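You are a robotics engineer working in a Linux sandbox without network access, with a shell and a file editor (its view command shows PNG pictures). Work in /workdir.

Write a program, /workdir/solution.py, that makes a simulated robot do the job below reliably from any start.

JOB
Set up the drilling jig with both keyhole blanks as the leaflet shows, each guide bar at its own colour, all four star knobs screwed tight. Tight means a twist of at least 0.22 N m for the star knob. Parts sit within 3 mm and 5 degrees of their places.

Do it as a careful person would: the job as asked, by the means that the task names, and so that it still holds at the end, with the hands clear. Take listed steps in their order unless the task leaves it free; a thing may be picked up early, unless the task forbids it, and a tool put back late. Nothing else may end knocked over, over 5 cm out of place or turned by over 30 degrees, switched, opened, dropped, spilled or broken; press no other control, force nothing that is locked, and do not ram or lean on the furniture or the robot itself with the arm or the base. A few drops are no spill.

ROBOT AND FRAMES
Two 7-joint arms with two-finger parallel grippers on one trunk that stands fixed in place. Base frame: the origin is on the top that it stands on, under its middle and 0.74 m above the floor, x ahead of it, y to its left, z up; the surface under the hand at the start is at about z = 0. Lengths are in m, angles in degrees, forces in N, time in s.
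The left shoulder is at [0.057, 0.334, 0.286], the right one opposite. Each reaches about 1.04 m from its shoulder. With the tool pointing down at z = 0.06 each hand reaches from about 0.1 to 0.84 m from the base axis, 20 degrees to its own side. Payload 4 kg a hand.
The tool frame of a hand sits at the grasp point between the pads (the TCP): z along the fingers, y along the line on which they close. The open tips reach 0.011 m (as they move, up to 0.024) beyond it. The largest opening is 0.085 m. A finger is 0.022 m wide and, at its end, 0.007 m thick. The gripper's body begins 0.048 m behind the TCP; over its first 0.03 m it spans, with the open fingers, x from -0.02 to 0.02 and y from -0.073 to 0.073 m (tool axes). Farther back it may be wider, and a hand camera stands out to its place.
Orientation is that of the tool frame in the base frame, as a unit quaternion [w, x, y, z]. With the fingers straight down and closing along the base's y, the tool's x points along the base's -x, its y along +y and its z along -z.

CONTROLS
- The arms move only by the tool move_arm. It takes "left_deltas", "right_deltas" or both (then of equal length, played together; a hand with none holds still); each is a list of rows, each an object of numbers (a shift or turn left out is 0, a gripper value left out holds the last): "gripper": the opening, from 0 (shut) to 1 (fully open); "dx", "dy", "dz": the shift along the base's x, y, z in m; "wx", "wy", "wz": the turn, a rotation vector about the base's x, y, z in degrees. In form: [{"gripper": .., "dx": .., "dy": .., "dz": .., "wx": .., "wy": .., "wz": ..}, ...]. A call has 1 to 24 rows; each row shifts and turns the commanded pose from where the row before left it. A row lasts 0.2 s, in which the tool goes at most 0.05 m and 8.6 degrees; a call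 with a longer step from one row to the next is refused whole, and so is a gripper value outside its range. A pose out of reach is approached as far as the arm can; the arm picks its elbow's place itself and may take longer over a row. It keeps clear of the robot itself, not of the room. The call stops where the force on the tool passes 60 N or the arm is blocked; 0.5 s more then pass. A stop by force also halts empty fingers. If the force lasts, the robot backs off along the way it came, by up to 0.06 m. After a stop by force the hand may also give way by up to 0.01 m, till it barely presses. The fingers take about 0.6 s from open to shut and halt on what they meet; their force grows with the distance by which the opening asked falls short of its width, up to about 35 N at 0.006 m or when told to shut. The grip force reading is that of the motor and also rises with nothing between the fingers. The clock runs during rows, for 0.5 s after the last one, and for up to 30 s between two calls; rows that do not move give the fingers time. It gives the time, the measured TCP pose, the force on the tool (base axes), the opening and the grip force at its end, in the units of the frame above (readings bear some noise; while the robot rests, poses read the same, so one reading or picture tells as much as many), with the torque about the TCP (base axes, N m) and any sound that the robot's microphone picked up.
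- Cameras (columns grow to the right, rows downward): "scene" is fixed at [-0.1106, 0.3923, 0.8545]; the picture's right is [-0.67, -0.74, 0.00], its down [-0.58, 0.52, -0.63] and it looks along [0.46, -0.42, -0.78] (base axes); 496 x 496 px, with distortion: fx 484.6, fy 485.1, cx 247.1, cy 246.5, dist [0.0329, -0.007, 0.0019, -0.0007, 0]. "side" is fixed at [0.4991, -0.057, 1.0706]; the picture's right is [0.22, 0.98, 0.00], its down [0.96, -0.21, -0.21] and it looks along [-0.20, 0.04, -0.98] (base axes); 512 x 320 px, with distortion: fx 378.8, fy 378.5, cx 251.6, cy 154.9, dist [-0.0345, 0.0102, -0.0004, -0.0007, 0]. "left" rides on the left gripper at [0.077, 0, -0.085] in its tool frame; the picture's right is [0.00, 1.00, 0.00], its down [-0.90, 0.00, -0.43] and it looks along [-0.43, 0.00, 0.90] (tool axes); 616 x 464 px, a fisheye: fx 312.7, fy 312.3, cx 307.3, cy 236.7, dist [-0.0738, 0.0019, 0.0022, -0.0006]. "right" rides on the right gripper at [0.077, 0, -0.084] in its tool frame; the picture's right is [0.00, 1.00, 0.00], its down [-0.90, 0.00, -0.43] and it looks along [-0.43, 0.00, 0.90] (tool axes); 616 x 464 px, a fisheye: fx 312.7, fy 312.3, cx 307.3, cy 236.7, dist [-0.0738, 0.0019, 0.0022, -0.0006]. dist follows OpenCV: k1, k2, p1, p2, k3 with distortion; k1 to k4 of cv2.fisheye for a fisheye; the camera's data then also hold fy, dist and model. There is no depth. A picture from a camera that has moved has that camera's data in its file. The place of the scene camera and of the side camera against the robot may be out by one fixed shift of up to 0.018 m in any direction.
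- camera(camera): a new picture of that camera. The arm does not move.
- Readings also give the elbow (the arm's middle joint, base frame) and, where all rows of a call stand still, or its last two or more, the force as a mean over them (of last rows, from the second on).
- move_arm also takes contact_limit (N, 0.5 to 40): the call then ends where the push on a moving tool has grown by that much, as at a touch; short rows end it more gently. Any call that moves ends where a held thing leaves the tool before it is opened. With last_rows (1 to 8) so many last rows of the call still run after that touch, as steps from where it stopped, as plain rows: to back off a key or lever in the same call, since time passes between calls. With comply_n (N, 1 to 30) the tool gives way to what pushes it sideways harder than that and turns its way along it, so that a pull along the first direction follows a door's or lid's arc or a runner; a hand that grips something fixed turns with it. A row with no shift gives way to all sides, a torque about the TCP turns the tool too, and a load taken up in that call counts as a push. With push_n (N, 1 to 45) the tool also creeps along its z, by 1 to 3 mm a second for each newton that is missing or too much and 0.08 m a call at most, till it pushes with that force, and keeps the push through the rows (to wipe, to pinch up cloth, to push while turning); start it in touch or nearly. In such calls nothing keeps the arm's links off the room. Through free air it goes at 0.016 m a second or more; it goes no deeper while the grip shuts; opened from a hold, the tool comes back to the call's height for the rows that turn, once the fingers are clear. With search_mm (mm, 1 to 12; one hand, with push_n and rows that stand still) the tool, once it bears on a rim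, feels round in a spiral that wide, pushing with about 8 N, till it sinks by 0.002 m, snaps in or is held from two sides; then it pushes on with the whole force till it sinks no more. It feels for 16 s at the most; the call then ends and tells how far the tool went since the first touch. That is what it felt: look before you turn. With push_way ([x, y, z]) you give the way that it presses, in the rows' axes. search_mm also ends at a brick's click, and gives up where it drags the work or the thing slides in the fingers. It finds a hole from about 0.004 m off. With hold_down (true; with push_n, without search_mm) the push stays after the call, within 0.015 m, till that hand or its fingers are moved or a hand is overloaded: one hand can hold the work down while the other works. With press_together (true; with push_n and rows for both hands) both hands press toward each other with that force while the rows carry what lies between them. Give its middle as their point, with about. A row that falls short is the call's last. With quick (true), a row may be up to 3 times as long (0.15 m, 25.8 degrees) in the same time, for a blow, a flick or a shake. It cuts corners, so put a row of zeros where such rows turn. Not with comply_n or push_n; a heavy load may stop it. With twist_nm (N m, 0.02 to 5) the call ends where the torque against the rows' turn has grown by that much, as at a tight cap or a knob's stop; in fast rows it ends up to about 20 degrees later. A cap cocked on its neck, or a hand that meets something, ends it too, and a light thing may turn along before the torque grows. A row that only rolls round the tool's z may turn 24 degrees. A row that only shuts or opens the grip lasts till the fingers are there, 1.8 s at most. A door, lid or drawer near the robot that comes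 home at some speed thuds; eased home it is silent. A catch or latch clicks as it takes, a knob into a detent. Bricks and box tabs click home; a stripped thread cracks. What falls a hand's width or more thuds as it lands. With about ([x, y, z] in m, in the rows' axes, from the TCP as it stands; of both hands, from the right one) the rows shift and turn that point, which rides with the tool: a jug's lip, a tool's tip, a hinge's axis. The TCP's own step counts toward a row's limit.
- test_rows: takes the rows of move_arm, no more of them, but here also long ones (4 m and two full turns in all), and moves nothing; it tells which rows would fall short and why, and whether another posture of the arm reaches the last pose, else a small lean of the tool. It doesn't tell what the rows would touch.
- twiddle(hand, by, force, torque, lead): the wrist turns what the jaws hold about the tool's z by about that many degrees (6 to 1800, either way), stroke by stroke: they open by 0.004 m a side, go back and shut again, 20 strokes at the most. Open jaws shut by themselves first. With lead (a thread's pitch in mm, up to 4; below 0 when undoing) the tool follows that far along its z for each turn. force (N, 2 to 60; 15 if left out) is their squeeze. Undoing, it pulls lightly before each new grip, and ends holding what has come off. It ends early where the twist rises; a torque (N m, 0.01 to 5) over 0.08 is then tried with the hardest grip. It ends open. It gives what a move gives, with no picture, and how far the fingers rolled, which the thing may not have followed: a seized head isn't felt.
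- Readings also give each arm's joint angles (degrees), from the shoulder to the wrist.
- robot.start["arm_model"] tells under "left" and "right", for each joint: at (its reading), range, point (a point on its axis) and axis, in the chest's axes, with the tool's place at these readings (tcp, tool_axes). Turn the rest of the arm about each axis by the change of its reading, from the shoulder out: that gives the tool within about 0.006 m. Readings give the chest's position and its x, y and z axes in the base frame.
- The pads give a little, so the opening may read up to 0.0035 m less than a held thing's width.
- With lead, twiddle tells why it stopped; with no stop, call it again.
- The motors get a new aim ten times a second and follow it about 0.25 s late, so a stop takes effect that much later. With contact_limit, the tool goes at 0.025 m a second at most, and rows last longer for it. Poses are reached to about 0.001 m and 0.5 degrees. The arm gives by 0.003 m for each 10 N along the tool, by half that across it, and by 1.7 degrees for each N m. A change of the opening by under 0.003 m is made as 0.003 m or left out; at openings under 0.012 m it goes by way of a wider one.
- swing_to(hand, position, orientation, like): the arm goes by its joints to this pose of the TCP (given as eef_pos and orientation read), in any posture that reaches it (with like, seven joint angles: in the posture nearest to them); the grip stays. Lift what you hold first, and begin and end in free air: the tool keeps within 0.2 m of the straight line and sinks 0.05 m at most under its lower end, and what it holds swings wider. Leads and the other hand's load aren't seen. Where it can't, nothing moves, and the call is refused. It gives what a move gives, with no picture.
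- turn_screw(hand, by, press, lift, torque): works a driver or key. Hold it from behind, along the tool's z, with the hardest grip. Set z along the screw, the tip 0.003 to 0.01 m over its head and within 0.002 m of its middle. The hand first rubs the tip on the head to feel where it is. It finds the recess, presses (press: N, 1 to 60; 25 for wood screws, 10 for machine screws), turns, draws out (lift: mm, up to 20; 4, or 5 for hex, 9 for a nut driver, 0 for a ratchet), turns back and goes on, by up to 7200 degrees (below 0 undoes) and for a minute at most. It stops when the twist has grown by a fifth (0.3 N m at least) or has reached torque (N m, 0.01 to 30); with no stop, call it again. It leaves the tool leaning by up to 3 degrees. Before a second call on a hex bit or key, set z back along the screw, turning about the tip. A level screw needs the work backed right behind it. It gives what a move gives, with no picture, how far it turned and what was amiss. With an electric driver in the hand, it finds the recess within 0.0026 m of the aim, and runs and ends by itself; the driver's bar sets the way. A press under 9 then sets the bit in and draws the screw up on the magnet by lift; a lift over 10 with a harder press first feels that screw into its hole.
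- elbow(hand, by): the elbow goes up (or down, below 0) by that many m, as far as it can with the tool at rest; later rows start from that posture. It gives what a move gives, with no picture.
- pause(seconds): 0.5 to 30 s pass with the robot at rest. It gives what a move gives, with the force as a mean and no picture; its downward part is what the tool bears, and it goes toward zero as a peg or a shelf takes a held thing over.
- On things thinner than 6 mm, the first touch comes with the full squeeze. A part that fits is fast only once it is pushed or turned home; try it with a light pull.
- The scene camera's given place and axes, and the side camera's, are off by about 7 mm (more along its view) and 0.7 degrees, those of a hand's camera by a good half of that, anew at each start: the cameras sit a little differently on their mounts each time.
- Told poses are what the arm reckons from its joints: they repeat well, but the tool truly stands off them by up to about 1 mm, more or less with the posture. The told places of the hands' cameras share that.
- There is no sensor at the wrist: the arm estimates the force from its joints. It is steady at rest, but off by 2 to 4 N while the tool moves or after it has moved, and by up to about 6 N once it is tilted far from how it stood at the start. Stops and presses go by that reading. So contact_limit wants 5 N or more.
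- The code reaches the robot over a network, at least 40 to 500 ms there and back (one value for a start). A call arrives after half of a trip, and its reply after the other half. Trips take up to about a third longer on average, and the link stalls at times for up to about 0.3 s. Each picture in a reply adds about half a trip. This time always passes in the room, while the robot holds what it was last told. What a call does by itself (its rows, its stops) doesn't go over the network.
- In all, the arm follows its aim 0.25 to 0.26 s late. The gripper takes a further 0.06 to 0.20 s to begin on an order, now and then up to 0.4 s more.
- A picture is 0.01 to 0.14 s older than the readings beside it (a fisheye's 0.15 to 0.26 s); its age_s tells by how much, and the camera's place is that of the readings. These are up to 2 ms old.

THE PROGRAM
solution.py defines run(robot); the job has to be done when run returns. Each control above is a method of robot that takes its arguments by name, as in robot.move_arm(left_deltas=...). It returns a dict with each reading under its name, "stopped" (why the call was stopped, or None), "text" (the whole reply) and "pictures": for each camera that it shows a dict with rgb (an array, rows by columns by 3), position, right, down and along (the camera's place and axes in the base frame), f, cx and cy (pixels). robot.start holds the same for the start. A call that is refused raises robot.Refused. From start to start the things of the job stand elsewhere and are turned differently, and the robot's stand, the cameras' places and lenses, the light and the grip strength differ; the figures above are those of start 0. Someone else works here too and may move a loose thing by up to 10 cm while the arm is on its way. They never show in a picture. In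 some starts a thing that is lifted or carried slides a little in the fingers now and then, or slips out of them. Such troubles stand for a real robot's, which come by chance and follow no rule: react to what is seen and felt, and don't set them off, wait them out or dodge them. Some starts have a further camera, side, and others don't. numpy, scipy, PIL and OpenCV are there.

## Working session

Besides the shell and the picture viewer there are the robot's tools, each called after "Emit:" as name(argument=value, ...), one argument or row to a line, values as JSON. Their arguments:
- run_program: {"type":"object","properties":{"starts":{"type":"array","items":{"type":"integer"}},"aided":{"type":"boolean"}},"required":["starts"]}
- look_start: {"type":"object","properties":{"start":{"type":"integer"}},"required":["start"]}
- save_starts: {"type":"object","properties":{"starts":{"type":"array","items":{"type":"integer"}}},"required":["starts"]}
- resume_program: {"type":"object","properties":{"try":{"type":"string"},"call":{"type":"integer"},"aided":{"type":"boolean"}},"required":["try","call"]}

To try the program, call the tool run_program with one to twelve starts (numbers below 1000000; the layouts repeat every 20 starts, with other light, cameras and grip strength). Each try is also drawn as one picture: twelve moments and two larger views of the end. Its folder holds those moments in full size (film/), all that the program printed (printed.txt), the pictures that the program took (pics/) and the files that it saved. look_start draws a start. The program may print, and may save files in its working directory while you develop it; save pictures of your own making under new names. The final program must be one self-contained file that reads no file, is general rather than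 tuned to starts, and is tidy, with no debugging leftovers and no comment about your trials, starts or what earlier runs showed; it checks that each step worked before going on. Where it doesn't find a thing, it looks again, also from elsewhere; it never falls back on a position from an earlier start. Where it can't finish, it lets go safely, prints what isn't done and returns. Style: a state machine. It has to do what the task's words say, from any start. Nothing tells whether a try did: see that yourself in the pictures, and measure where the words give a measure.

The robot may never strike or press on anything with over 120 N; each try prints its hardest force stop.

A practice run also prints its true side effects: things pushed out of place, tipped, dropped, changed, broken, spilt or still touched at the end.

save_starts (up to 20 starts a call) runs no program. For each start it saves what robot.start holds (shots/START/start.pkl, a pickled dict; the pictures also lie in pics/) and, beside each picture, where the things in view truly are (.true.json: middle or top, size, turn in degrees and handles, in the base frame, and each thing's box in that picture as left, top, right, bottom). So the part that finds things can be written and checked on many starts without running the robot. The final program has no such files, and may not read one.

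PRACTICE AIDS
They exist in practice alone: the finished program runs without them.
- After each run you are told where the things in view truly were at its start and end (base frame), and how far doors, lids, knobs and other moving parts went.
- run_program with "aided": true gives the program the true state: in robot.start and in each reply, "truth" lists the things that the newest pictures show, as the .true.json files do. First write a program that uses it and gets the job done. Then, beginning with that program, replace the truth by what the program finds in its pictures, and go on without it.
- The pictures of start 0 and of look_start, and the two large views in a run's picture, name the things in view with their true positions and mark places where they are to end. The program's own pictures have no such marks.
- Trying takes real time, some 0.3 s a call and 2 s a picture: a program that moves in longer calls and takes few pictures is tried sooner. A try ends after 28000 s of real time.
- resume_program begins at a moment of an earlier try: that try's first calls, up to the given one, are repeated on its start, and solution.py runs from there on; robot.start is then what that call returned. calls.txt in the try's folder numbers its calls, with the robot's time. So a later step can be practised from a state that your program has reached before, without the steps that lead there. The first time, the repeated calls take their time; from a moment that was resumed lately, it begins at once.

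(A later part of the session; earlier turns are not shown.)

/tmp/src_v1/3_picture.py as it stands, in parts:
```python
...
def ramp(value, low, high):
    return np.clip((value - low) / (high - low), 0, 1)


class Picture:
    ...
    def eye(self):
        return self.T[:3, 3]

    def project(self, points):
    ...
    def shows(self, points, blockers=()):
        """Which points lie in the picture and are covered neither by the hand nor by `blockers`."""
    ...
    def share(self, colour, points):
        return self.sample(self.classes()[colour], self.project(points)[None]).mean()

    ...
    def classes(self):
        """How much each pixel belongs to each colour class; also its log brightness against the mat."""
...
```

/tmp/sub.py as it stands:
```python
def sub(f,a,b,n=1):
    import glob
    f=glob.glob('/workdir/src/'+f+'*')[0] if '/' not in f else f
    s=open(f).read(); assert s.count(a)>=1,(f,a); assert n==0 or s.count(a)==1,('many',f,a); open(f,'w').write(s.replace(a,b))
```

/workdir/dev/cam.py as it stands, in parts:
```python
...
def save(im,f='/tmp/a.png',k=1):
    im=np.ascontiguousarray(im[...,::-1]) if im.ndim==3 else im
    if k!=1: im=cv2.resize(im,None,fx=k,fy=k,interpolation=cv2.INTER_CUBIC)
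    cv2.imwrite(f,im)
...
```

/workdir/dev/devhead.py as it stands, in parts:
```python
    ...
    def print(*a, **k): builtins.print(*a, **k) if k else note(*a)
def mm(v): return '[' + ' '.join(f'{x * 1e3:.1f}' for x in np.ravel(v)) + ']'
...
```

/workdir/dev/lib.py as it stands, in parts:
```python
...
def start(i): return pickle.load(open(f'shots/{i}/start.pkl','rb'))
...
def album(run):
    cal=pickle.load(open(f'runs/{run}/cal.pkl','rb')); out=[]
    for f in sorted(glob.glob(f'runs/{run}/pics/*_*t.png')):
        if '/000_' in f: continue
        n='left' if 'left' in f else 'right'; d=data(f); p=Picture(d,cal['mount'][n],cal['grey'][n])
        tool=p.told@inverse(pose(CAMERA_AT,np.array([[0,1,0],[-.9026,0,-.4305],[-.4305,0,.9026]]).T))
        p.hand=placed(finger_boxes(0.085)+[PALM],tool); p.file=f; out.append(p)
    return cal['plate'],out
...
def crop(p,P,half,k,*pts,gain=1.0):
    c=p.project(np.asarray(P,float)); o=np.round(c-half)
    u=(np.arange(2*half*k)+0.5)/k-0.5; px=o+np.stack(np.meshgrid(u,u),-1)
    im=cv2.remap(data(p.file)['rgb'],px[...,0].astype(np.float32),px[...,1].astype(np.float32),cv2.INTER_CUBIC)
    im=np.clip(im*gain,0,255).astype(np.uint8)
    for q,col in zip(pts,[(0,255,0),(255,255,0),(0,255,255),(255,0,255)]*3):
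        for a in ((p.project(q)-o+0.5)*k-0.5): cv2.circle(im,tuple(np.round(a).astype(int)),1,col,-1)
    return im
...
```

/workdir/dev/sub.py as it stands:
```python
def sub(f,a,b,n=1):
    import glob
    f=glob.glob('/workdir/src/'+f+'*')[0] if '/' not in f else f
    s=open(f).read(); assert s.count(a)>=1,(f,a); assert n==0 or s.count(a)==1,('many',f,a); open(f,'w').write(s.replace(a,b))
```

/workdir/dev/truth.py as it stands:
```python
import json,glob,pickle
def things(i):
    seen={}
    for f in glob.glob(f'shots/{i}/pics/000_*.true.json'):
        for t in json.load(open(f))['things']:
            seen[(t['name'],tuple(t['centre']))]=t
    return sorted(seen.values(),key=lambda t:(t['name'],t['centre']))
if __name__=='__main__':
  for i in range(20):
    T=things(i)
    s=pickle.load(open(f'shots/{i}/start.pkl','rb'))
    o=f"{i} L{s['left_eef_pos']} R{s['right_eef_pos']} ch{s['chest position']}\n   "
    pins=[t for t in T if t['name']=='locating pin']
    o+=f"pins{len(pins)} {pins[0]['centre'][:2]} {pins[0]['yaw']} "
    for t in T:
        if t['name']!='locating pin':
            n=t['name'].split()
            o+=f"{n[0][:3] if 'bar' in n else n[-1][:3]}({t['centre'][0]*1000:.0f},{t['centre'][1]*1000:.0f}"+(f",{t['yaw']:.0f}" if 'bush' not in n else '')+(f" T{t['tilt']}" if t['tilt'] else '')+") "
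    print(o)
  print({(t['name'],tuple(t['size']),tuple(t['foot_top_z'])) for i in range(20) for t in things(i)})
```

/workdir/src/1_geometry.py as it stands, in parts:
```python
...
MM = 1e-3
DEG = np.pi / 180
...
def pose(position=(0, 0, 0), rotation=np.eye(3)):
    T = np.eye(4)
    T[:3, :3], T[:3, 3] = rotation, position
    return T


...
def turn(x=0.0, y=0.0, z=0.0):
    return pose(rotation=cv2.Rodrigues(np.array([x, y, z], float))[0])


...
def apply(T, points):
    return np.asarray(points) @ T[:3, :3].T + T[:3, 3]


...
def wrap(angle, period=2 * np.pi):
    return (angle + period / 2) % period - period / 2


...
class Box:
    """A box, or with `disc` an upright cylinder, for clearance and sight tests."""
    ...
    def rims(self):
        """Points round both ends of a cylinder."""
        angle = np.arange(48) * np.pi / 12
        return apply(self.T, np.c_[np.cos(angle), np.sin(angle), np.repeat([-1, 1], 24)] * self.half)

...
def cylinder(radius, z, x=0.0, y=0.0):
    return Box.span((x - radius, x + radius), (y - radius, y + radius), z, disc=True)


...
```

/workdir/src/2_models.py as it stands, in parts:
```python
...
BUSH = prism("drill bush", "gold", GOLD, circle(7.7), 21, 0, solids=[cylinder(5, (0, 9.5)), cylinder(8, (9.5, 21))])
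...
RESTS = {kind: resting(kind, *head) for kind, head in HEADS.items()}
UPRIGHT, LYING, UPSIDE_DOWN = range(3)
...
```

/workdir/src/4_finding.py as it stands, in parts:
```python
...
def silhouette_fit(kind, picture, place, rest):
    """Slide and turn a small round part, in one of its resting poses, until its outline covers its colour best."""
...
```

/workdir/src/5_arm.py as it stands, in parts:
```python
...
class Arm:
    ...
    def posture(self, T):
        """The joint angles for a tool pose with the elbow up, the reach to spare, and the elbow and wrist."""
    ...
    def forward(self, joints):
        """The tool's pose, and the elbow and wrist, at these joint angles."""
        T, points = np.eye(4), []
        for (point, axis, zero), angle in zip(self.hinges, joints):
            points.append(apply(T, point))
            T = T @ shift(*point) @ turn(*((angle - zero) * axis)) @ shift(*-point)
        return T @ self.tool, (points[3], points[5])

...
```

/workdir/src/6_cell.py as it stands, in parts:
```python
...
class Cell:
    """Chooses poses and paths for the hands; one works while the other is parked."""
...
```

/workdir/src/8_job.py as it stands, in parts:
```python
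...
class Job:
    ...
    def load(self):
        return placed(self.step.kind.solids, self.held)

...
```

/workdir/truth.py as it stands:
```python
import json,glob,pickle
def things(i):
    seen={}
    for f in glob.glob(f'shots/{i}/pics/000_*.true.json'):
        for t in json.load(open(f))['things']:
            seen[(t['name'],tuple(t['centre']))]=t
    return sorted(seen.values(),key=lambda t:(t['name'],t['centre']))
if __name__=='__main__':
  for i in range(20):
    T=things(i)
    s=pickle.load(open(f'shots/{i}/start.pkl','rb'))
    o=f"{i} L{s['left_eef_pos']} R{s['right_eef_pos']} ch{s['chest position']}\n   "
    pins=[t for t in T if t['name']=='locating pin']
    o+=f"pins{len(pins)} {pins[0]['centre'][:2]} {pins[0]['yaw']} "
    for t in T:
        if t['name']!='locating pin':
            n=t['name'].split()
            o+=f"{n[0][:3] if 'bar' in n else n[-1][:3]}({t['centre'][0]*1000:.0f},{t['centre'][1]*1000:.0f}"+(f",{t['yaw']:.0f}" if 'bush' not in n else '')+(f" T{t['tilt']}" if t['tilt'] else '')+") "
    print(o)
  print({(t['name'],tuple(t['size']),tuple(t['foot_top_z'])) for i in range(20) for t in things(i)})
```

```bash
cd /workdir && cat > dev/t15.py <<'E'
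import sys;sys.path.insert(0,'dev')
from lib import *
cases=[('018_start3',(402.6,-175.3)),('018_start3',(320,-125)),('018_start3',(441,111)),('018_start9',(128,-81)),('018_start3',(405,-420))]
def near(run,xy,n=3):
    pl,al=album(run); P=np.r_[xy,8]*MM
    al=[p for p in al if p.shows(P[None])[0] and np.hypot(*(p.eye-P)[:2])<0.045 and p.eye[2]<0.3 and p.share('gold',P[None])>0.3]
    return al[:n],P
if __name__=='__main__':
  ims=[]
  for run,xy in cases:
    al,P=near(run,xy,2)
    for p in al:
        f=silhouette_fit(BUSH,p,P*[1,1,0],RESTS[BUSH][LYING]); print(p.file,p.eye,round(f.score,2))
        ims.append(crop(p,P,28,4,np.vstack([apply(f.pose,b.rims()) for b in BUSH.solids]),gain=1.4))
        g=p.classes()['gold']; c=np.round(p.project(P)).astype(int)
        ims.append(cv2.resize((np.dstack([g]*3)*255).astype(np.uint8)[c[1]-28:c[1]+28,c[0]-28:c[0]+28],None,fx=4,fy=4))
  save(tile(ims,6))
E
python3 dev/t15.py; grep -n "def grid" -A6 dev/cam.py
```

```text
runs/018_start3/pics/587_left.png [ 0.391 -0.174  0.197] 0.56
runs/018_start3/pics/598_left.png [ 0.417 -0.178  0.134] 0.68
runs/018_start3/pics/453_left.png [ 0.308 -0.124  0.195] 0.73
runs/018_start3/pics/592_left.png [ 0.321 -0.118  0.196] 0.75
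runs/018_start3/pics/128_left.png [0.478 0.099 0.188] 0.74
runs/018_start3/pics/428_left.png [0.429 0.1   0.196] 0.79
runs/018_start9/pics/577_left.png [ 0.132 -0.072  0.206] 0.75
runs/018_start3/pics/530_left.png [ 0.391 -0.421  0.196] 0.65
runs/018_start3/pics/658_right.png [ 0.405 -0.416  0.198] 0.62
45:def grid(ims,n):
46-    h=max(i.shape[0] for i in ims);w=max(i.shape[1] for i in ims)
47-    ims=[np.pad(i,((0,h-i.shape[0]+2),(0,w-i.shape[1]+2),(0,0))) for i in ims]
48-    while len(ims)%n: ims.append(np.zeros_like(ims[0]))
49-    return np.vstack([np.hstack(ims[i:i+n]) for i in range(0,len(ims),n)])
50-def view(c,P,half,n=400):
51-    """perspective crop looking at P, up = world up / +x"""
```

View /tmp/a.png

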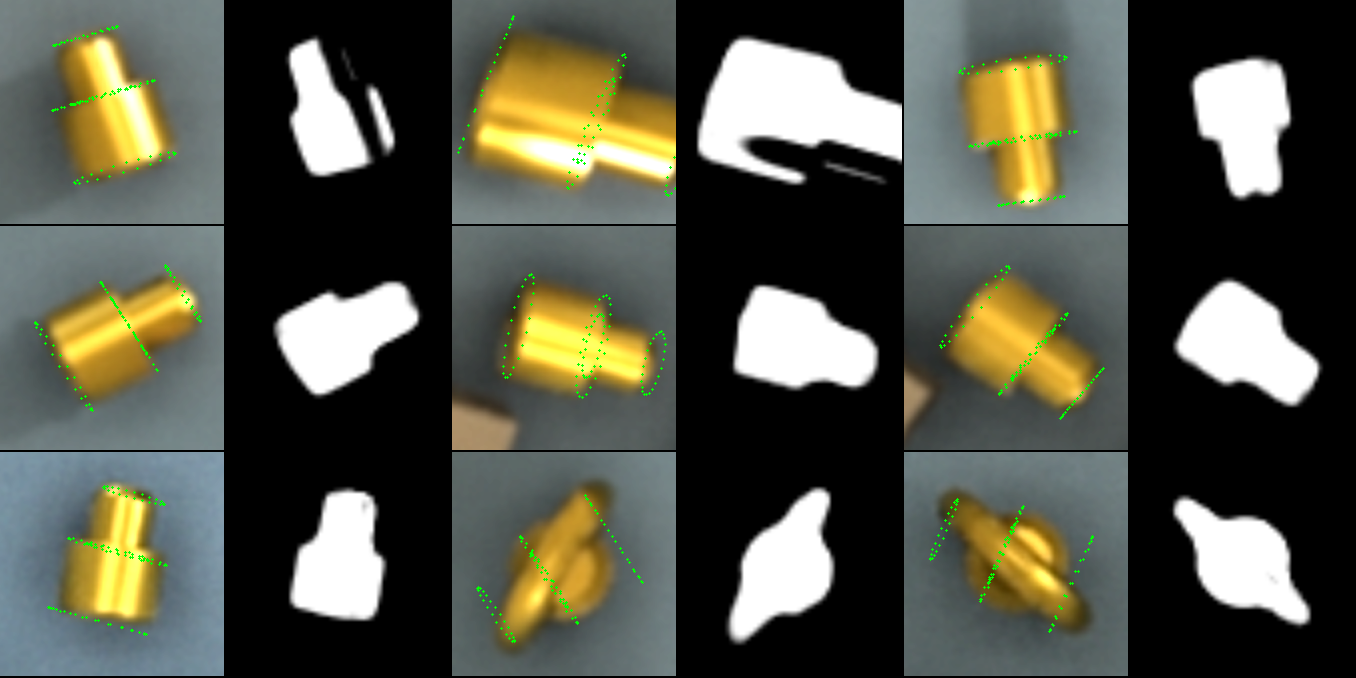

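```bash
cd /workdir && awk '$1>=546 && $1<=554' runs/018_start3/log.txt | cut -c1-420; dev/lg 018_start3 586 594
```

```text
546 t=1007.6 move_arm {'left_deltas': '3rows dx=0.0 dy=0.0 dz=30.0 wx=0.0 wy=0.0 wz=0.0 g=None'} -> [330.5 -130.6 57.4] F [0.1, 0.2, -0.1] M [-0.27, -0.01, 0.09] open 0.0157 q [54.9, 55.1, -0.8, 68.0, -6.9, 71.3, -24.5] 
547 t=1009.8 move_arm {'left_deltas': '2rows dx=-30.4 dy=-29.6 dz=0.0 wx=0.0 wy=0.0 wz=0.0 g=None'} -> [300.0 -161.0 58.0] F [0.4, 0.7, 1.3] M [-0.29, 0.04, -0.02] open 0.0157 q [58.7, 56.2, -1.1, 65.3, -7.5, 72.3, -28.4] 
548 t=1011.1 move_arm {'left_deltas': '3rows dx=-0.0 dy=0.1 dz=65.1 wx=-0.0 wy=0.0 wz=-0.0 g=None'} -> [300.3 -160.9 122.9] F [-0.8, 1.8, -1.2] M [-0.37, -0.11, 0.16] open 0.0157 q [58.6, 51.7, -1.3, 62.1, -7.3, 80.1, -29.5] 
549 t=1014.0 swing_to {'hand': 'left', 'position': [0.415, 0.131, 0.098], 'orientation': [-0.005, 0.914, 0.25, -0.319], 'like': [15.57, 50.244, -0.4, 81.737, -17.588, 81.613, -38.655]} -> [414.9 131.2 98.0] F [0.7, 1.1, 1.7] M [-0.01, -0.14, 0.1] open 0.0157 q [15.5, 50.2, -0.4, 81.8, -17.6, 81.5, -38.7] 
550 t=1016.8 swing_to {'hand': 'left', 'position': [0.354, 0.322, 0.123], 'orientation': [0.119, 0.605, 0.636, -0.464], 'like': [-27.651, 48.93, 0.0, 101.138, -27.609, 83.285, -47.992]} -> [353.8 321.8 123.0] F [1.5, -0.8, 1.0] M [0.28, -0.22, -0.3] open 0.015 q [-27.4, 48.9, 0.4, 101.0, -27.8, 83.6, -47.7] 
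551 swing_to {'hand': 'left', 'position': [0.267, 0.146, 0.123], 'orientation': [0.425, 0.566, -0.564, 0.426], 'like': [-28.839, 60.394, 0.0, 144.22, -70.172, 63.729, -155.945]} REFUSED it found no way there; nothing moved
552 t=1019.8 move_arm {'left_deltas': '5rows dx=0.0 dy=0.0 dz=50.0 wx=0.0 wy=0.0 wz=0.0 g=None', 'contact_limit': 30} -> [353.6 321.4 172.5] F [1.0, -1.9, -0.3] M [0.27, 0.11, -0.17] open 0.015 q [-27.2, 43.1, 0.6, 100.5, -27.6, 89.2, -50.5] 
553 swing_to {'hand': 'left', 'position': [0.267, 0.146, 0.125], 'orientation': [0.425, 0.566, -0.564, 0.426], 'like': [-28.839, 59.95, 0.0, 144.339, -70.022, 63.839, -156.285]} REFUSED it found no way there; nothing moved
554 swing_to {'hand': 'left', 'position': [0.267, 0.146, 0.125], 'orientation': [0.425, 0.566, -0.564, 0.426], 'like': [-28.839, 59.951, 0.0, 144.339, -70.022, 63.839, -156.284]} REFUSED it found no way there; nothing moved
586 t=1093.9 right: 1rows dz=-11.1 -> [249.2 132.1 90.1] F [-0.4 3.1 0.8] open 0.0157 
587 t=1095.8 right: 5rows dz=-17.0 contact_limit: 8 -> [249.0 131.9 81.5] F [0.6 2.0 0.5] open 0.0157 
588 t=1096.9 right: 1rows g=0.24705882352941178 -> [249.7 131.5 82.2] F [-3.1 2.0 1.2] open 0.0213 
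589 t=1098.5 right: 4rows dz=35.0 -> [249.2 132.1 117.5] F [-1.3 0.1 -0.8] open 0.0213 
590 t=1099.9 right: 1rows dx=1.2 dy=-0.6 g=0.0 -> [250.6 131.3 117.2] F [-1.1 2.3 -0.9] open 0.0 
591 t=1102.4 right: 9rows dz=-33.3 contact_limit: 6 -> [250.3 130.8 94.1] F [-0.4 3.4 2.1] open 0.0 
592 t=1105.1 right: 10rows push_n: 35.0 push_way: [0 0 -1] -> [252.6 130.9 89.7] F [-4.4 -2.1 35.7] open 0.0 
593 t=1106.5 right: 3rows dz=25.0 -> [250.8 131.4 96.7] F [-0.1 1.5 1.1] open 0.0 
594 t=1107.6 right: 2rows dx=1.6 dy=-0.5 dz=16.4 wy=-1.9 wz=-0.6 -> [252.3 131.1 112.9] F [1.3 3.1 -0.5] open 0.0 
```

```bash
cd /workdir && cat > dev/t16.py <<'E'
import sys;sys.path.insert(0,'dev')
from t15 import *
ps=[(p,P) for run,xy in cases for al,P in [near(run,xy,2)] for p in al]
p,P=ps[0]; c=np.round(p.project(P)).astype(int)
log=np.log(p.image+6)-p.grey
for x in range(c[0]-4,c[0]+17,2):
    l=log[c[1]+4,x]; print(x,p.image[c[1]+4,x].round(),f"red {l[0]-l[1]:.2f} blue {l[2]-l[1]:.2f} light {p.classes()['light'][c[1]+4,x]:.2f}")
for r1,r2,h in [(5,8,9.5),(4.5,7.6,9.5),(4,7.6,9.5),(4,7.3,9.5),(4,7.3,9),(3.7,7.3,9.5)]:
    BUSH.solids=[cylinder(r1,(0,h)),cylinder(r2,(h,21))]
    print(r1,r2,h,[round(silhouette_fit(BUSH,p,P*[1,1,0],RESTS[BUSH][LYING]).score,2) for p,P in ps])
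E
python3 dev/t16.py
```

```text
295 [131.  97.  23.] red 0.32 blue -1.21 light -0.25
297 [154. 116.  30.] red 0.30 blue -1.17 light -0.07
299 [195. 151.  46.] red 0.28 blue -1.04 light 0.21
301 [212. 167.  52.] red 0.27 blue -1.03 light 0.31
303 [220. 180.  71.] red 0.22 blue -0.82 light 0.44
305 [250. 229. 135.] red 0.12 blue -0.45 light 0.76
307 [246. 226. 138.] red 0.11 blue -0.42 light 0.76
309 [180. 152.  67.] red 0.20 blue -0.70 light 0.30
311 [114.  91.  32.] red 0.25 blue -0.88 light -0.23
313 [84. 75. 48.] red 0.15 blue -0.34 light -0.26
315 [76. 78. 72.] red 0.01 blue -0.01 light -0.16
5 8 9.5 [0.56, 0.68, 0.73, 0.75, 0.74, 0.79, 0.75, 0.65, 0.62]
4.5 7.6 9.5 [0.6, 0.73, 0.78, 0.8, 0.79, 0.84, 0.81, 0.68, 0.64]
4 7.6 9.5 [0.62, 0.74, 0.8, 0.81, 0.8, 0.84, 0.82, 0.67, 0.66]
4 7.3 9.5 [0.63, 0.76, 0.82, 0.84, 0.82, 0.86, 0.84, 0.7, 0.67]
4 7.3 9 [0.63, 0.75, 0.81, 0.83, 0.82, 0.86, 0.84, 0.7, 0.68]
3.7 7.3 9.5 [0.65, 0.77, 0.82, 0.84, 0.83, 0.86, 0.84, 0.7, 0.68]
```

```bash
cd /workdir && python3 - <<'E'
import sys; sys.path.insert(0,'dev')
from sub import sub
sub('3','''            self._classes = {
''','''            gold = ramp(-blue, 0.5, 0.8) * ramp(-red, -0.8, -0.6)
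            glare = cv2.dilate(gold, np.ones((7, 7))) * ramp(light, 0.2, 0.45) * ramp(-blue, 0.1, 0.25)
            self._classes = {
''')
sub('3','''"gold": ramp(-blue, 0.5, 0.8) * ramp(-red, -0.8, -0.6),''','''"gold": np.maximum(gold, glare),''')
sub('2','solids=[cylinder(5, (0, 9.5)), cylinder(8, (9.5, 21))]','solids=[cylinder(4.1, (0, 9.5)), cylinder(7.5, (9.5, 21))]')
sub('4','elif side.score > 0.7:','elif side.score > 0.75:')
E
sed -i 's/^for r1,r2,h in .*/for r1,r2,h in [(4.1,7.5,9.5),(4,7.3,9.5)]:/' dev/t16.py; python3 dev/t16.py | tail -2
cat > dev/mock.py <<'E'
import sys;sys.path.insert(0,'dev')
from lib import *
class Mock:
    class Refused(Exception): pass
    def __init__(s,i):
        s.start=start(i); s.cell=None; s.calls=0; s.q={}
    def out(s,arm,T,q,g=None):
        x,y,z,w=Rotation.from_matrix(T[:3,:3]).as_quat(); n=arm.name; s.calls+=1
        r={n+'_eef_pos':T[:3,3].tolist(),n+'_orientation':[w,x,y,z],n+'_joint angles':(q/DEG).tolist(),'stopped':None}
        if g is not None: r[n+'_opening']=g*0.085
        return r
    def arm(s,n): return [a for a in s.cell.arms if a.name==n][0]
    def swing_to(s,hand,position,orientation,like):
        a=s.arm(hand); w,*v=orientation
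        return s.out(a,pose(position,Rotation.from_quat(v+[w]).as_matrix()),np.array(like)*DEG)
    def move_arm(s,**k):
        n='left' if 'left_deltas' in k else 'right'; a=s.arm(n); T=a.T; g=None
        for r in k[n+'_deltas']:
            T=pose(T[:3,3]+[r['dx'],r['dy'],r['dz']],(turn(r['wx']*DEG,r['wy']*DEG,r['wz']*DEG)@T)[:3,:3]); g=r.get('gripper',g)
        return s.out(a,T,a.joints+wrap(a.posture(T).joints-a.joints),g)
def mock_cell(i,run=None,plate=None):
    m=Mock(i); c=Cell(m); m.cell=c; c.look=lambda: None
    if run:
        d=pickle.load(open(f'runs/{run}/cal.pkl','rb')); c.plate=d['plate']; c.found=[Box(*b) for b in d['leaflets']]
    for a in c.arms: a.calibrated=True; a.plate=c.plate
    return c
E
cat > dev/t17.py <<'E'
from mock import *
c=mock_cell(3,'018_start3'); a=c.arms[0]
q0=np.array([-27.4,48.9,0.4,101,-27.8,83.6,-47.7])*DEG; q1=np.array([-28.839,60.394,0,144.22,-70.172,63.729,-155.945])*DEG
for t in np.linspace(0,1,6): print(mm(a.forward(q0+t*(q1-q0))[0][:3,3]))
print(c.robot.start['arm_model']['left']['range'])
E
python3 dev/t17.py
```

```text
4.1 7.5 9.5 [0.8, 0.85, 0.81, 0.82, 0.81, 0.85, 0.83, 0.68, 0.66]
4 7.3 9.5 [0.82, 0.87, 0.83, 0.84, 0.82, 0.86, 0.84, 0.7, 0.67]
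[354.3 322.0 123.5]
[337.0 272.4 118.6]
[321.8 230.0 117.9]
[306.8 195.0 118.9]
[289.6 167.1 120.3]
[267.6 145.2 122.4]
[[-175.0, 175.0], [-126.0, 126.0], [-175.0, 175.0], [2.0, 145.0], [-175.0, 175.0], [-117.0, 117.0], [-175.0, 175.0]]
```

```bash
cd /workdir && wc -l src/*.py && cat src/1_geometry.py src/2_models.py
```

```text
  147 src/1_geometry.py
  150 src/2_models.py
  225 src/3_picture.py
  205 src/4_finding.py
  175 src/5_arm.py
  238 src/6_cell.py
  171 src/7_grips.py
  376 src/8_job.py
 1687 total
"""Set up the drilling jig as its leaflet shows.

A state machine takes the leaflet's steps in order: locating pins, backing
strips, keyhole blanks, guide bars, drill bushes, star knobs.  Every part is
found with a hand camera, measured again just before it is gripped, lined up
with the jig in a picture that shows both, seated by feel and then checked.

Lengths are in m and angles in radians; shapes are written in mm.  A pose is a
4 x 4 matrix.  A part's own frame lies in the middle of its underside, z up.
"""
import itertools
from collections import namedtuple
from dataclasses import dataclass
from enum import Enum, auto
from functools import lru_cache

import cv2
import numpy as np
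from scipy import ndimage, optimize
from scipy.spatial.transform import Rotation

MM = 1e-3
DEG = np.pi / 180
UP = np.array([0.0, 0.0, 1.0])


# ---------------------------------------------------------------- geometry

def pose(position=(0, 0, 0), rotation=np.eye(3)):
    T = np.eye(4)
    T[:3, :3], T[:3, 3] = rotation, position
    return T


def shift(x=0.0, y=0.0, z=0.0):
    return pose((x, y, z))


def turn(x=0.0, y=0.0, z=0.0):
    return pose(rotation=cv2.Rodrigues(np.array([x, y, z], float))[0])


def planar(x, y, yaw=0.0, z=0.0):
    return shift(x, y, z) @ turn(z=yaw)


def inverse(T):
    return pose(-T[:3, :3].T @ T[:3, 3], T[:3, :3].T)


def apply(T, points):
    return np.asarray(points) @ T[:3, :3].T + T[:3, 3]


def nudged(T, step):
    """The pose after a small shift and turn in its own frame."""
    return T @ shift(*step[:3]) @ turn(*step[3:])


def rotation_between(A, B):
    """The rotation vector, in base axes, that takes pose A to pose B."""
    return Rotation.from_matrix(B[:3, :3] @ A[:3, :3].T).as_rotvec()


def heading(T):
    """The turn of a pose about the vertical, read from its y axis."""
    return np.arctan2(-T[0, 1], T[1, 1])


def wrap(angle, period=2 * np.pi):
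    return (angle + period / 2) % period - period / 2


def apart(A, B):
    """The level distance between two poses."""
    return np.hypot(*(A[:2, 3] - B[:2, 3]))


def unit(v):
    return v / (np.linalg.norm(v, axis=-1, keepdims=True) + 1e-12)


class Box:
    """A box, or with `disc` an upright cylinder, for clearance and sight tests."""

    def __init__(self, T, half, disc=False):
        self.T, self.half, self.disc = T, np.asarray(half, float), disc

    @classmethod
    def span(cls, x, y, z, disc=False):
        low, high = np.sort(np.array([x, y, z], float) * MM).T
        return cls(pose((low + high) / 2), (high - low) / 2, disc)

    def at(self, T):
        return Box(T @ self.T, self.half, self.disc)

    def grown(self, by):
        return Box(self.T, self.half + by, self.disc)

    def local(self, points):
        return (points - self.T[:3, 3]) @ self.T[:3, :3]

    def distance(self, points):
        q = np.abs(self.local(points))
        if self.disc:
            q = np.stack([np.hypot(q[:, 0], q[:, 1]), q[:, 2]], axis=1) - self.half[1:]
        else:
            q = q - self.half
        return np.linalg.norm(np.maximum(q, 0), axis=1) + np.minimum(q.max(axis=1), 0)

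    def hides(self, eye, points, margin=1 * MM):
        """Which of the points this box covers as seen from `eye`."""
        start = self.local(eye)
        way = self.local(points) - start + 1e-12
        a, b = (-self.half - margin - start) / way, (self.half + margin - start) / way
        enter, leave = np.minimum(a, b).max(axis=-1), np.maximum(a, b).min(axis=-1)
        return (enter < leave) & (enter < 1) & (leave > 0)

    def rims(self):
        """Points round both ends of a cylinder."""
        angle = np.arange(48) * np.pi / 12
        return apply(self.T, np.c_[np.cos(angle), np.sin(angle), np.repeat([-1, 1], 24)] * self.half)

    def skin(self, pitch):
        """Points all over the surface, about `pitch` apart."""
        x, y, z = (np.linspace(-1, 1, int(np.ceil(2 * h / pitch)) + 1) for h in self.half)
        grid = np.array(list(itertools.product(x, y, z)))
        grid = grid[np.abs(grid).max(axis=1) == 1]
        if self.disc:
            grid[:, :2] = unit(grid[:, :2]) * np.abs(grid[:, :2]).max(axis=1, keepdims=True)
        return apply(self.T, grid * self.half)


def cylinder(radius, z, x=0.0, y=0.0):
    return Box.span((x - radius, x + radius), (y - radius, y + radius), z, disc=True)


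def rod(a, b, radius):
    along = unit(b - a)
    across = unit(np.cross(along, UP + 1e-3))
    axes = np.c_[across, np.cross(along, across), along]
    return Box(pose((a + b) / 2, axes), (radius, radius, np.linalg.norm(b - a) / 2 + radius), disc=True)


def placed(boxes, T):
    return [box.at(T) for box in boxes]


# ---------------------------------------------------------------- what things look like

# Directions in RGB along which the inside of an outline exceeds its outside.
RED, BLUE, WOOD = np.array([0.8, -0.45, -0.4]), np.array([-0.75, -0.3, 0.55]), np.array([0.85, 0.4, -0.3])
GOLD, LIGHT = np.array([0.7, 0.3, -0.65]), np.array([0.65, 0.6, 0.45])

# Points along edges, with outward normals, colour steps, and whether a side face can lie beyond.
Edges = namedtuple("Edges", "points normals tones walled")


def joined(*edges):
    return Edges(*(np.concatenate(column) for column in zip(*edges)))


def circle(radius, x=0.0, y=0.0, corners=24):
    angle = np.arange(corners) * 2 * np.pi / corners
    return np.c_[x + radius * np.cos(angle), y + radius * np.sin(angle)]


def rectangle(half_x, half_y, x=0.0, y=0.0):
    return np.array([[-1, -1], [1, -1], [1, 1], [-1, 1]]) * [half_x, half_y] + np.array([x, y], float)


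def widened(outline, by):
    return cv2.convexHull((outline[:, None] + circle(by, corners=8)).reshape(-1, 2).astype(np.float32))[:, 0]


def mirrored(half):
    """The outline whose left half, from +x round to -x, is given."""
    return np.array(half + [(x, -y) for x, y in reversed(half)], float)


def outline_edges(outline, z, tone, walled=False, pitch=4.0):
    """Edges along an anticlockwise outline at height z."""
    points, normals = [], []
    for a, b in zip(outline, np.roll(outline, -1, axis=0)):
        count = max(1, int(np.linalg.norm(b - a) / pitch))
        points += [np.r_[a + (b - a) * (i + 0.5) / count, z] * MM for i in range(count)]
        normals += [np.cross(np.r_[unit(b - a), 0], UP)] * count
    return Edges(np.array(points), np.array(normals), np.tile(tone, (len(points), 1)),
                 np.full(len(points), walled))


def hole_edges(centres, radius, z, tone=LIGHT):
    return joined(*(outline_edges(circle(radius, x, y), z, -tone) for x, y in centres))


@dataclass(eq=False)
class Kind:
    name: str
    colour: str             # the colour class that marks it
    outline: np.ndarray     # of its top face, mm
    height: float
    period: float           # the turn that maps it on itself, 0 if it is round
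    edges: Edges
    solids: list


def prism(name, colour, tone, outline, height, period, *marks, solids=None):
    low, high = outline.min(axis=0), outline.max(axis=0)
    solids = solids or [Box.span((low[0], high[0]), (low[1], high[1]), (0, height))]
    edges = joined(outline_edges(outline, height, tone, walled=True), *marks)
    return Kind(name, colour, outline, height * MM, period, edges, solids)


# The jig's plate: x points to its red end.
PLATE_TOP = 18.0
ROW = {"red": 47.0, "blue": -47.0}
STUD_Y, STUD_TOP = 82.0, 68.0
STUDS = [(x, side * STUD_Y) for x in ROW.values() for side in (1, -1)]
PIN_HOLES = [(71.8, 56.85), (71.8, 0.0), (71.8, -56.85), (-70.0, 44.6), (-71.9, 0.0), (-70.0, -44.6)]
BUSH_Y = {"red": 45.2, "blue": 37.0}
PATCHES = [(colour, rectangle(21, 22.85, x, side * 85.1)) for colour, x in ROW.items() for side in (1, -1)]
PLATE = prism("plate", "grey", LIGHT, rectangle(97.8, 109.9, x=1.0), PLATE_TOP, 2 * np.pi,
              hole_edges(PIN_HOLES, 4.05, PLATE_TOP),
              *(outline_edges(patch, PLATE_TOP, RED if colour == "red" else BLUE) for colour, patch in PATCHES))
STUD_SOLIDS = [cylinder(4, (PLATE_TOP, STUD_TOP), x, y) for x, y in STUDS]

# Round the work, in the plate's frame: the wall behind the leaflet, and the table's far ends, where anything may stand.
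WALL = Box.span((450, 1000), (-1500, 1500), (0, 1500))
FAR_ENDS = [Box.span((-600, 450), (side * 660, side * 1500), (0, 150)) for side in (1, -1)]
WORK_AREA = Box.span((-420, 380), (-580, 580), (-100, 100))
LEAFLET_LEAN = turn(y=-61 * DEG)

RACK_TOP = 18.0     # the blanks lie on a rack

# The block in which the pins stand.
PIN_SEATS = [(x, y) for x in (-18.0, 18.0) for y in (-36.0, 0.0, 36.0)]
PIN_BLOCK = prism("pin block", "wood", WOOD, rectangle(34, 52), 18, np.pi)
PIN_SINK = 13.0     # how deep a pin stands in the block, and in the plate

STUD_HOLES = [(0, STUD_Y), (0, -STUD_Y)]
PIN = prism("locating pin", "grey", LIGHT, circle(3.4), 46, 0, solids=[cylinder(4, (0, 46))])
STRIP = prism("backing strip", "wood", WOOD, rectangle(15, 95.1), 10, np.pi, hole_edges(STUD_HOLES, 4.5, 10))
KEYHOLE = mirrored([(19.4, 2), (17.7, 6.1), (14.1, 9.7), (10, 11.3), (6, 11.3), (2, 9.9), (-4.5, 6.05),
                    (-9.5, 6.05), (-9.8, 12), (-22.5, 0.2)])
BLANK = prism("keyhole blank", "wood", WOOD,
              mirrored([(66.2, 36.1), (80, 46), (80, 52.95), (-80, 39), (-80, 28), (-68, 18)]), 10, 2 * np.pi,
              outline_edges(KEYHOLE, 10, -WOOD, pitch=2.5))
BARS = {colour: prism(colour + " guide bar", colour, tone, rectangle(12.1, 95), 29, np.pi,
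                      hole_edges(STUD_HOLES, 4.5, 29, unit(tone + LIGHT)),
                      hole_edges([(0, BUSH_Y[colour]), (0, -BUSH_Y[colour])], 5.2, 29, unit(tone + 0.3 * LIGHT)))
        for colour, tone in (("red", RED), ("blue", BLUE))}
BUSH = prism("drill bush", "gold", GOLD, circle(7.7), 21, 0, solids=[cylinder(4.1, (0, 9.5)), cylinder(7.5, (9.5, 21))])
STAR = circle(1, corners=48) * (14.3 + 2.0 * np.cos(np.arange(48) * np.pi / 4))[:, None]
KNOB = prism("star knob", "dark", -LIGHT, STAR, 28, np.pi / 3, solids=[cylinder(9, (0, 15)), cylinder(16.3, (15, 28))])


def resting(kind, radius, length):
    """How a small part can rest on a level surface: upright, on its side, or upside down."""
    return [np.eye(4), shift(z=radius * MM) @ turn(y=np.pi / 2) @ shift(z=length / 2 * MM - kind.height),
            shift(z=kind.height) @ turn(y=np.pi)]


HEADS = {PIN: (4, 24), BUSH: (8, 11.5), KNOB: (15, 13)}     # the radius and length of the top end, by which it is held
RESTS = {kind: resting(kind, *head) for kind, head in HEADS.items()}
UPRIGHT, LYING, UPSIDE_DOWN = range(3)


def attitude(T):
    return UPRIGHT if T[2, 2] > 0.7 else LYING if T[2, 2] > -0.7 else UPSIDE_DOWN


# ---------------------------------------------------------------- the robot's own shape

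FULL_OPENING = 0.085
POINTING_DOWN = turn(y=np.pi)
CAMERA_AT = np.array([0.077, 0.0, -0.085])
TRUNK = [cylinder(50, (0, 100)), Box.span((-124, 70), (-37, 37), (97, 125)),
         cylinder(20, (0, 900)).at(shift(-0.012, 0, 0.115) @ turn(y=-13.4 * DEG))]


def tip_reach(opening):
    """How far the fingertips stand beyond the TCP."""
    return np.sqrt(0.05715 ** 2 - (opening / 2 - 0.0052) ** 2) - 0.0330


def finger_boxes(opening):
    face, tip = opening / 2 / MM, tip_reach(opening) / MM
    links = [(11, (0, 7), (tip - 38, tip)), (11, (7, 14), (tip - 40, tip - 6.5)),
             (15, (-1, 32), (tip - 56, tip - 38)), (20, (-4, min(40, 73 - face)), (-48, tip - 54))]
    return [Box.span((-x, x), side * (face + np.array(y)), z) for x, y, z in links for side in (1, -1)]


PALM = Box.span((-20, 20), (-73, 73), (-100, -48))
HAND_BODY = [PALM, cylinder(40, (-150, -100)), cylinder(47, (-310, -150)),
             Box.span((-58, -30), (-21, 21), (-126, -86)), Box.span((40, 97), (-18, 18), (-128, -80)),
             Box.span((30, 92), (-47, 47), (-185, -133))]
```

```bash
cd /workdir && cat src/5_arm.py
```

```text
# ---------------------------------------------------------------- one arm

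class Setback(Exception):
    """A step did not work; the state machine looks again and retries."""


Posture = namedtuple("Posture", "joints slack links")
ROW_KEYS = ("dx", "dy", "dz", "wx", "wy", "wz")


def tool_pose(position, yaw, pitch=0.0):
    """A tool that points down; pitch leans its wrist toward the side of its camera."""
    return shift(*position) @ turn(z=yaw) @ turn(y=-pitch) @ POINTING_DOWN


def between(A, B, step):
    """Poses from A (left out) to B, one for each row."""
    way, spin = B[:3, 3] - A[:3, 3], rotation_between(A, B)
    count = int(np.ceil(max(1, np.linalg.norm(way) / step, np.linalg.norm(spin) / (7 * DEG))))
    return [pose(A[:3, 3] + t * way, (turn(*(t * spin)) @ A)[:3, :3]) for t in np.arange(1, count + 1) / count]


def angle_about(axis, a, b):
    return np.arctan2(axis @ np.cross(a, b), a @ b)


class Arm:
    """Moves one hand, and keeps track of the pose that it was last told."""

    def __init__(self, robot, readings, name):
        self.robot, self.readings, self.name = robot, readings, name
        model = robot.start["arm_model"][name]
        chest = pose(robot.start["chest position"], np.array(robot.start["chest axes"]).T)
        points = apply(chest, model["point"] + [model["tcp"]])
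        self.hinges = list(zip(points, np.array(model["axis"]) @ chest[:3, :3].T, np.array(model["at"]) * DEG))
        self.tool = chest @ pose(model["tcp"], Rotation.from_matrix(np.array(model["tool_axes"]).T).as_matrix())
        self.shoulder = np.r_[points[0, :2], points[1, 2]]
        self.upper, self.fore, self.last = np.linalg.norm(np.diff(points[1::2], axis=0), axis=1)
        self.sense = -np.sign(model["axis"][0][2])
        self.aim, self.doubt = self.T, 0.0
        self.mount, self.grey = np.eye(4), np.zeros(3)
        self.plate = None       # the plate's pose as this arm reckons it
        self.calibrated = self.parked = False

    @property
    def T(self):
        w, *xyz = self.readings[self.name + "_orientation"]
        return pose(self.readings[self.name + "_eef_pos"], Rotation.from_quat(xyz + [w]).as_matrix())

    @property
    def opening(self):
        return self.readings[self.name + "_opening"]

    @property
    def joints(self):
        return np.array(self.readings[self.name + "_joint angles"]) * DEG

    @property
    def force(self):
        return np.array(self.readings[self.name + "_wrist_force"])

    def bearing(self, T):
        wrist = T[:3, 3] - self.last * T[:3, 2] - self.shoulder
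        return np.arctan2(wrist[1], wrist[0])

    def posture(self, T):
        """The joint angles for a tool pose with the elbow up, the reach to spare, and the elbow and wrist."""
        wrist = T[:3, 3] - self.last * T[:3, 2]
        way = wrist - self.shoulder
        span = np.linalg.norm(way)
        slack = min(span - 0.248, self.upper + self.fore - 0.008 - span, np.hypot(*way[:2]) - 0.1)
        lift = np.arccos(np.clip((span ** 2 + self.upper ** 2 - self.fore ** 2) / (2 * span * self.upper), -1, 1))
        hinge = unit(np.cross(UP, way))
        upper = (turn(*(-lift * hinge))[:3, :3]) @ way / span
        elbow = self.shoulder + self.upper * upper
        fore = unit(wrist - elbow)
        bend = unit(np.cross(fore, T[:3, 2]))
        bend *= np.sign(bend @ hinge + 1e-9)
        joints = np.array([-self.sense * self.bearing(T), angle_about(hinge, UP, upper), 0,
                           angle_about(hinge, upper, fore), self.sense * angle_about(fore, hinge, bend),
                           angle_about(bend, fore, T[:3, 2]), self.sense * angle_about(T[:3, 2], bend, -T[:3, 1])])
        return Posture(joints, min(slack, (112 * DEG - abs(joints[5])) * 0.3), (elbow, wrist))

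    def forward(self, joints):
        """The tool's pose, and the elbow and wrist, at these joint angles."""
        T, points = np.eye(4), []
        for (point, axis, zero), angle in zip(self.hinges, joints):
            points.append(apply(T, point))
            T = T @ shift(*point) @ turn(*((angle - zero) * axis)) @ shift(*-point)
        return T @ self.tool, (points[3], points[5])

    def spine(self, links):
        """Points along the middle of the upper arm and the forearm."""
        elbow, wrist = links
        return np.vstack([np.linspace(self.shoulder, elbow, 7)[2:], np.linspace(elbow, wrist, 7)[1:]])

    def call(self, control, **arguments):
        try:
            reply = getattr(self.robot, control)(**arguments)
        except self.robot.Refused as refusal:
            raise Setback(f"{control} was refused: {refusal}") from None
        self.readings.update({key: value for key, value in reply.items() if key != "pictures"})
        return reply

    def rows(self, poses):
        steps = zip([self.aim] + poses, poses)
        return [dict(zip(ROW_KEYS, map(float, np.r_[B[:3, 3] - A[:3, 3], rotation_between(A, B) / DEG])))
                for A, B in steps]

    def forget_aim(self):
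        self.aim, self.doubt = self.T, 10.0

    def follow(self, poses, free=True, opening=None, **options):
        """Run through the poses, one row each; gives why the arm stopped, or None.

        After a free move the reading scatters about the aim, so it refines what is known of the aim.
        """
        while poses:
            part, poses = poses[:24], poses[24:]
            rows = self.rows(part)
            if opening is not None:
                rows[0]["gripper"] = float(np.clip(opening / FULL_OPENING, 0, 1))
            stopped = self.call("move_arm", **{self.name + "_deltas": rows}, **options)["stopped"]
            if stopped or "push_n" in options or "comply_n" in options:
                self.forget_aim()
                return stopped
            self.aim = part[-1]
        if free:
            gain = (self.doubt + 0.05) / (self.doubt + 1.05)
            self.aim = pose(self.aim[:3, 3] + gain * (self.T - self.aim)[:3, 3],
                            (turn(*gain * rotation_between(self.aim, self.T)) @ self.aim)[:3, :3])
            self.doubt = gain
        return None

    def move(self, goal, step=0.025, **options):
        return self.follow(between(self.aim, goal, step), **options)

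    def glide(self, goal, step=0.025, **options):
        """A straight move on which nothing should be met."""
        stopped = self.move(goal, step, **options)
        if stopped:
            raise Setback("stopped on the way: " + stopped)

    def grip(self, opening):
        self.follow([self.aim], free=False, opening=opening)

    def swing(self, goal, joints):
        x, y, z, w = Rotation.from_matrix(goal[:3, :3]).as_quat()
        stopped = self.call("swing_to", hand=self.name, position=goal[:3, 3].tolist(), orientation=[w, x, y, z],
                            like=(joints / DEG).tolist())["stopped"]
        self.forget_aim()
        if stopped:
            raise Setback("stopped on the way: " + stopped)

    def press(self, force, **options):
        """Push straight down until the hand sinks no further."""
        self.follow([self.aim] * (2 if options else 10), push_n=force, push_way=[0, 0, -1], **options)

    def lower(self, z, limit):
        """Go straight down to height z; gives whether something was met before that."""
        return bool(self.move(shift(z=min(z - self.aim[2, 3], -MM)) @ self.aim, 4 * MM, contact_limit=limit))

    def rise(self, by, **options):
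        """Go straight up; after a push the aim lies deeper than the hand, so a second move may be needed."""
        goal = shift(z=by) @ self.aim
        for _ in range(2):
            self.glide(goal, 0.01, **options)
            if abs((self.T - goal)[2, 3]) < 3 * MM:
                break

    def solids(self):
        elbow, wrist = self.forward(self.joints)[1]
        return [rod(self.shoulder, elbow, 0.05), rod(elbow, wrist, 0.05)] + placed(HAND_BODY, self.T)
```

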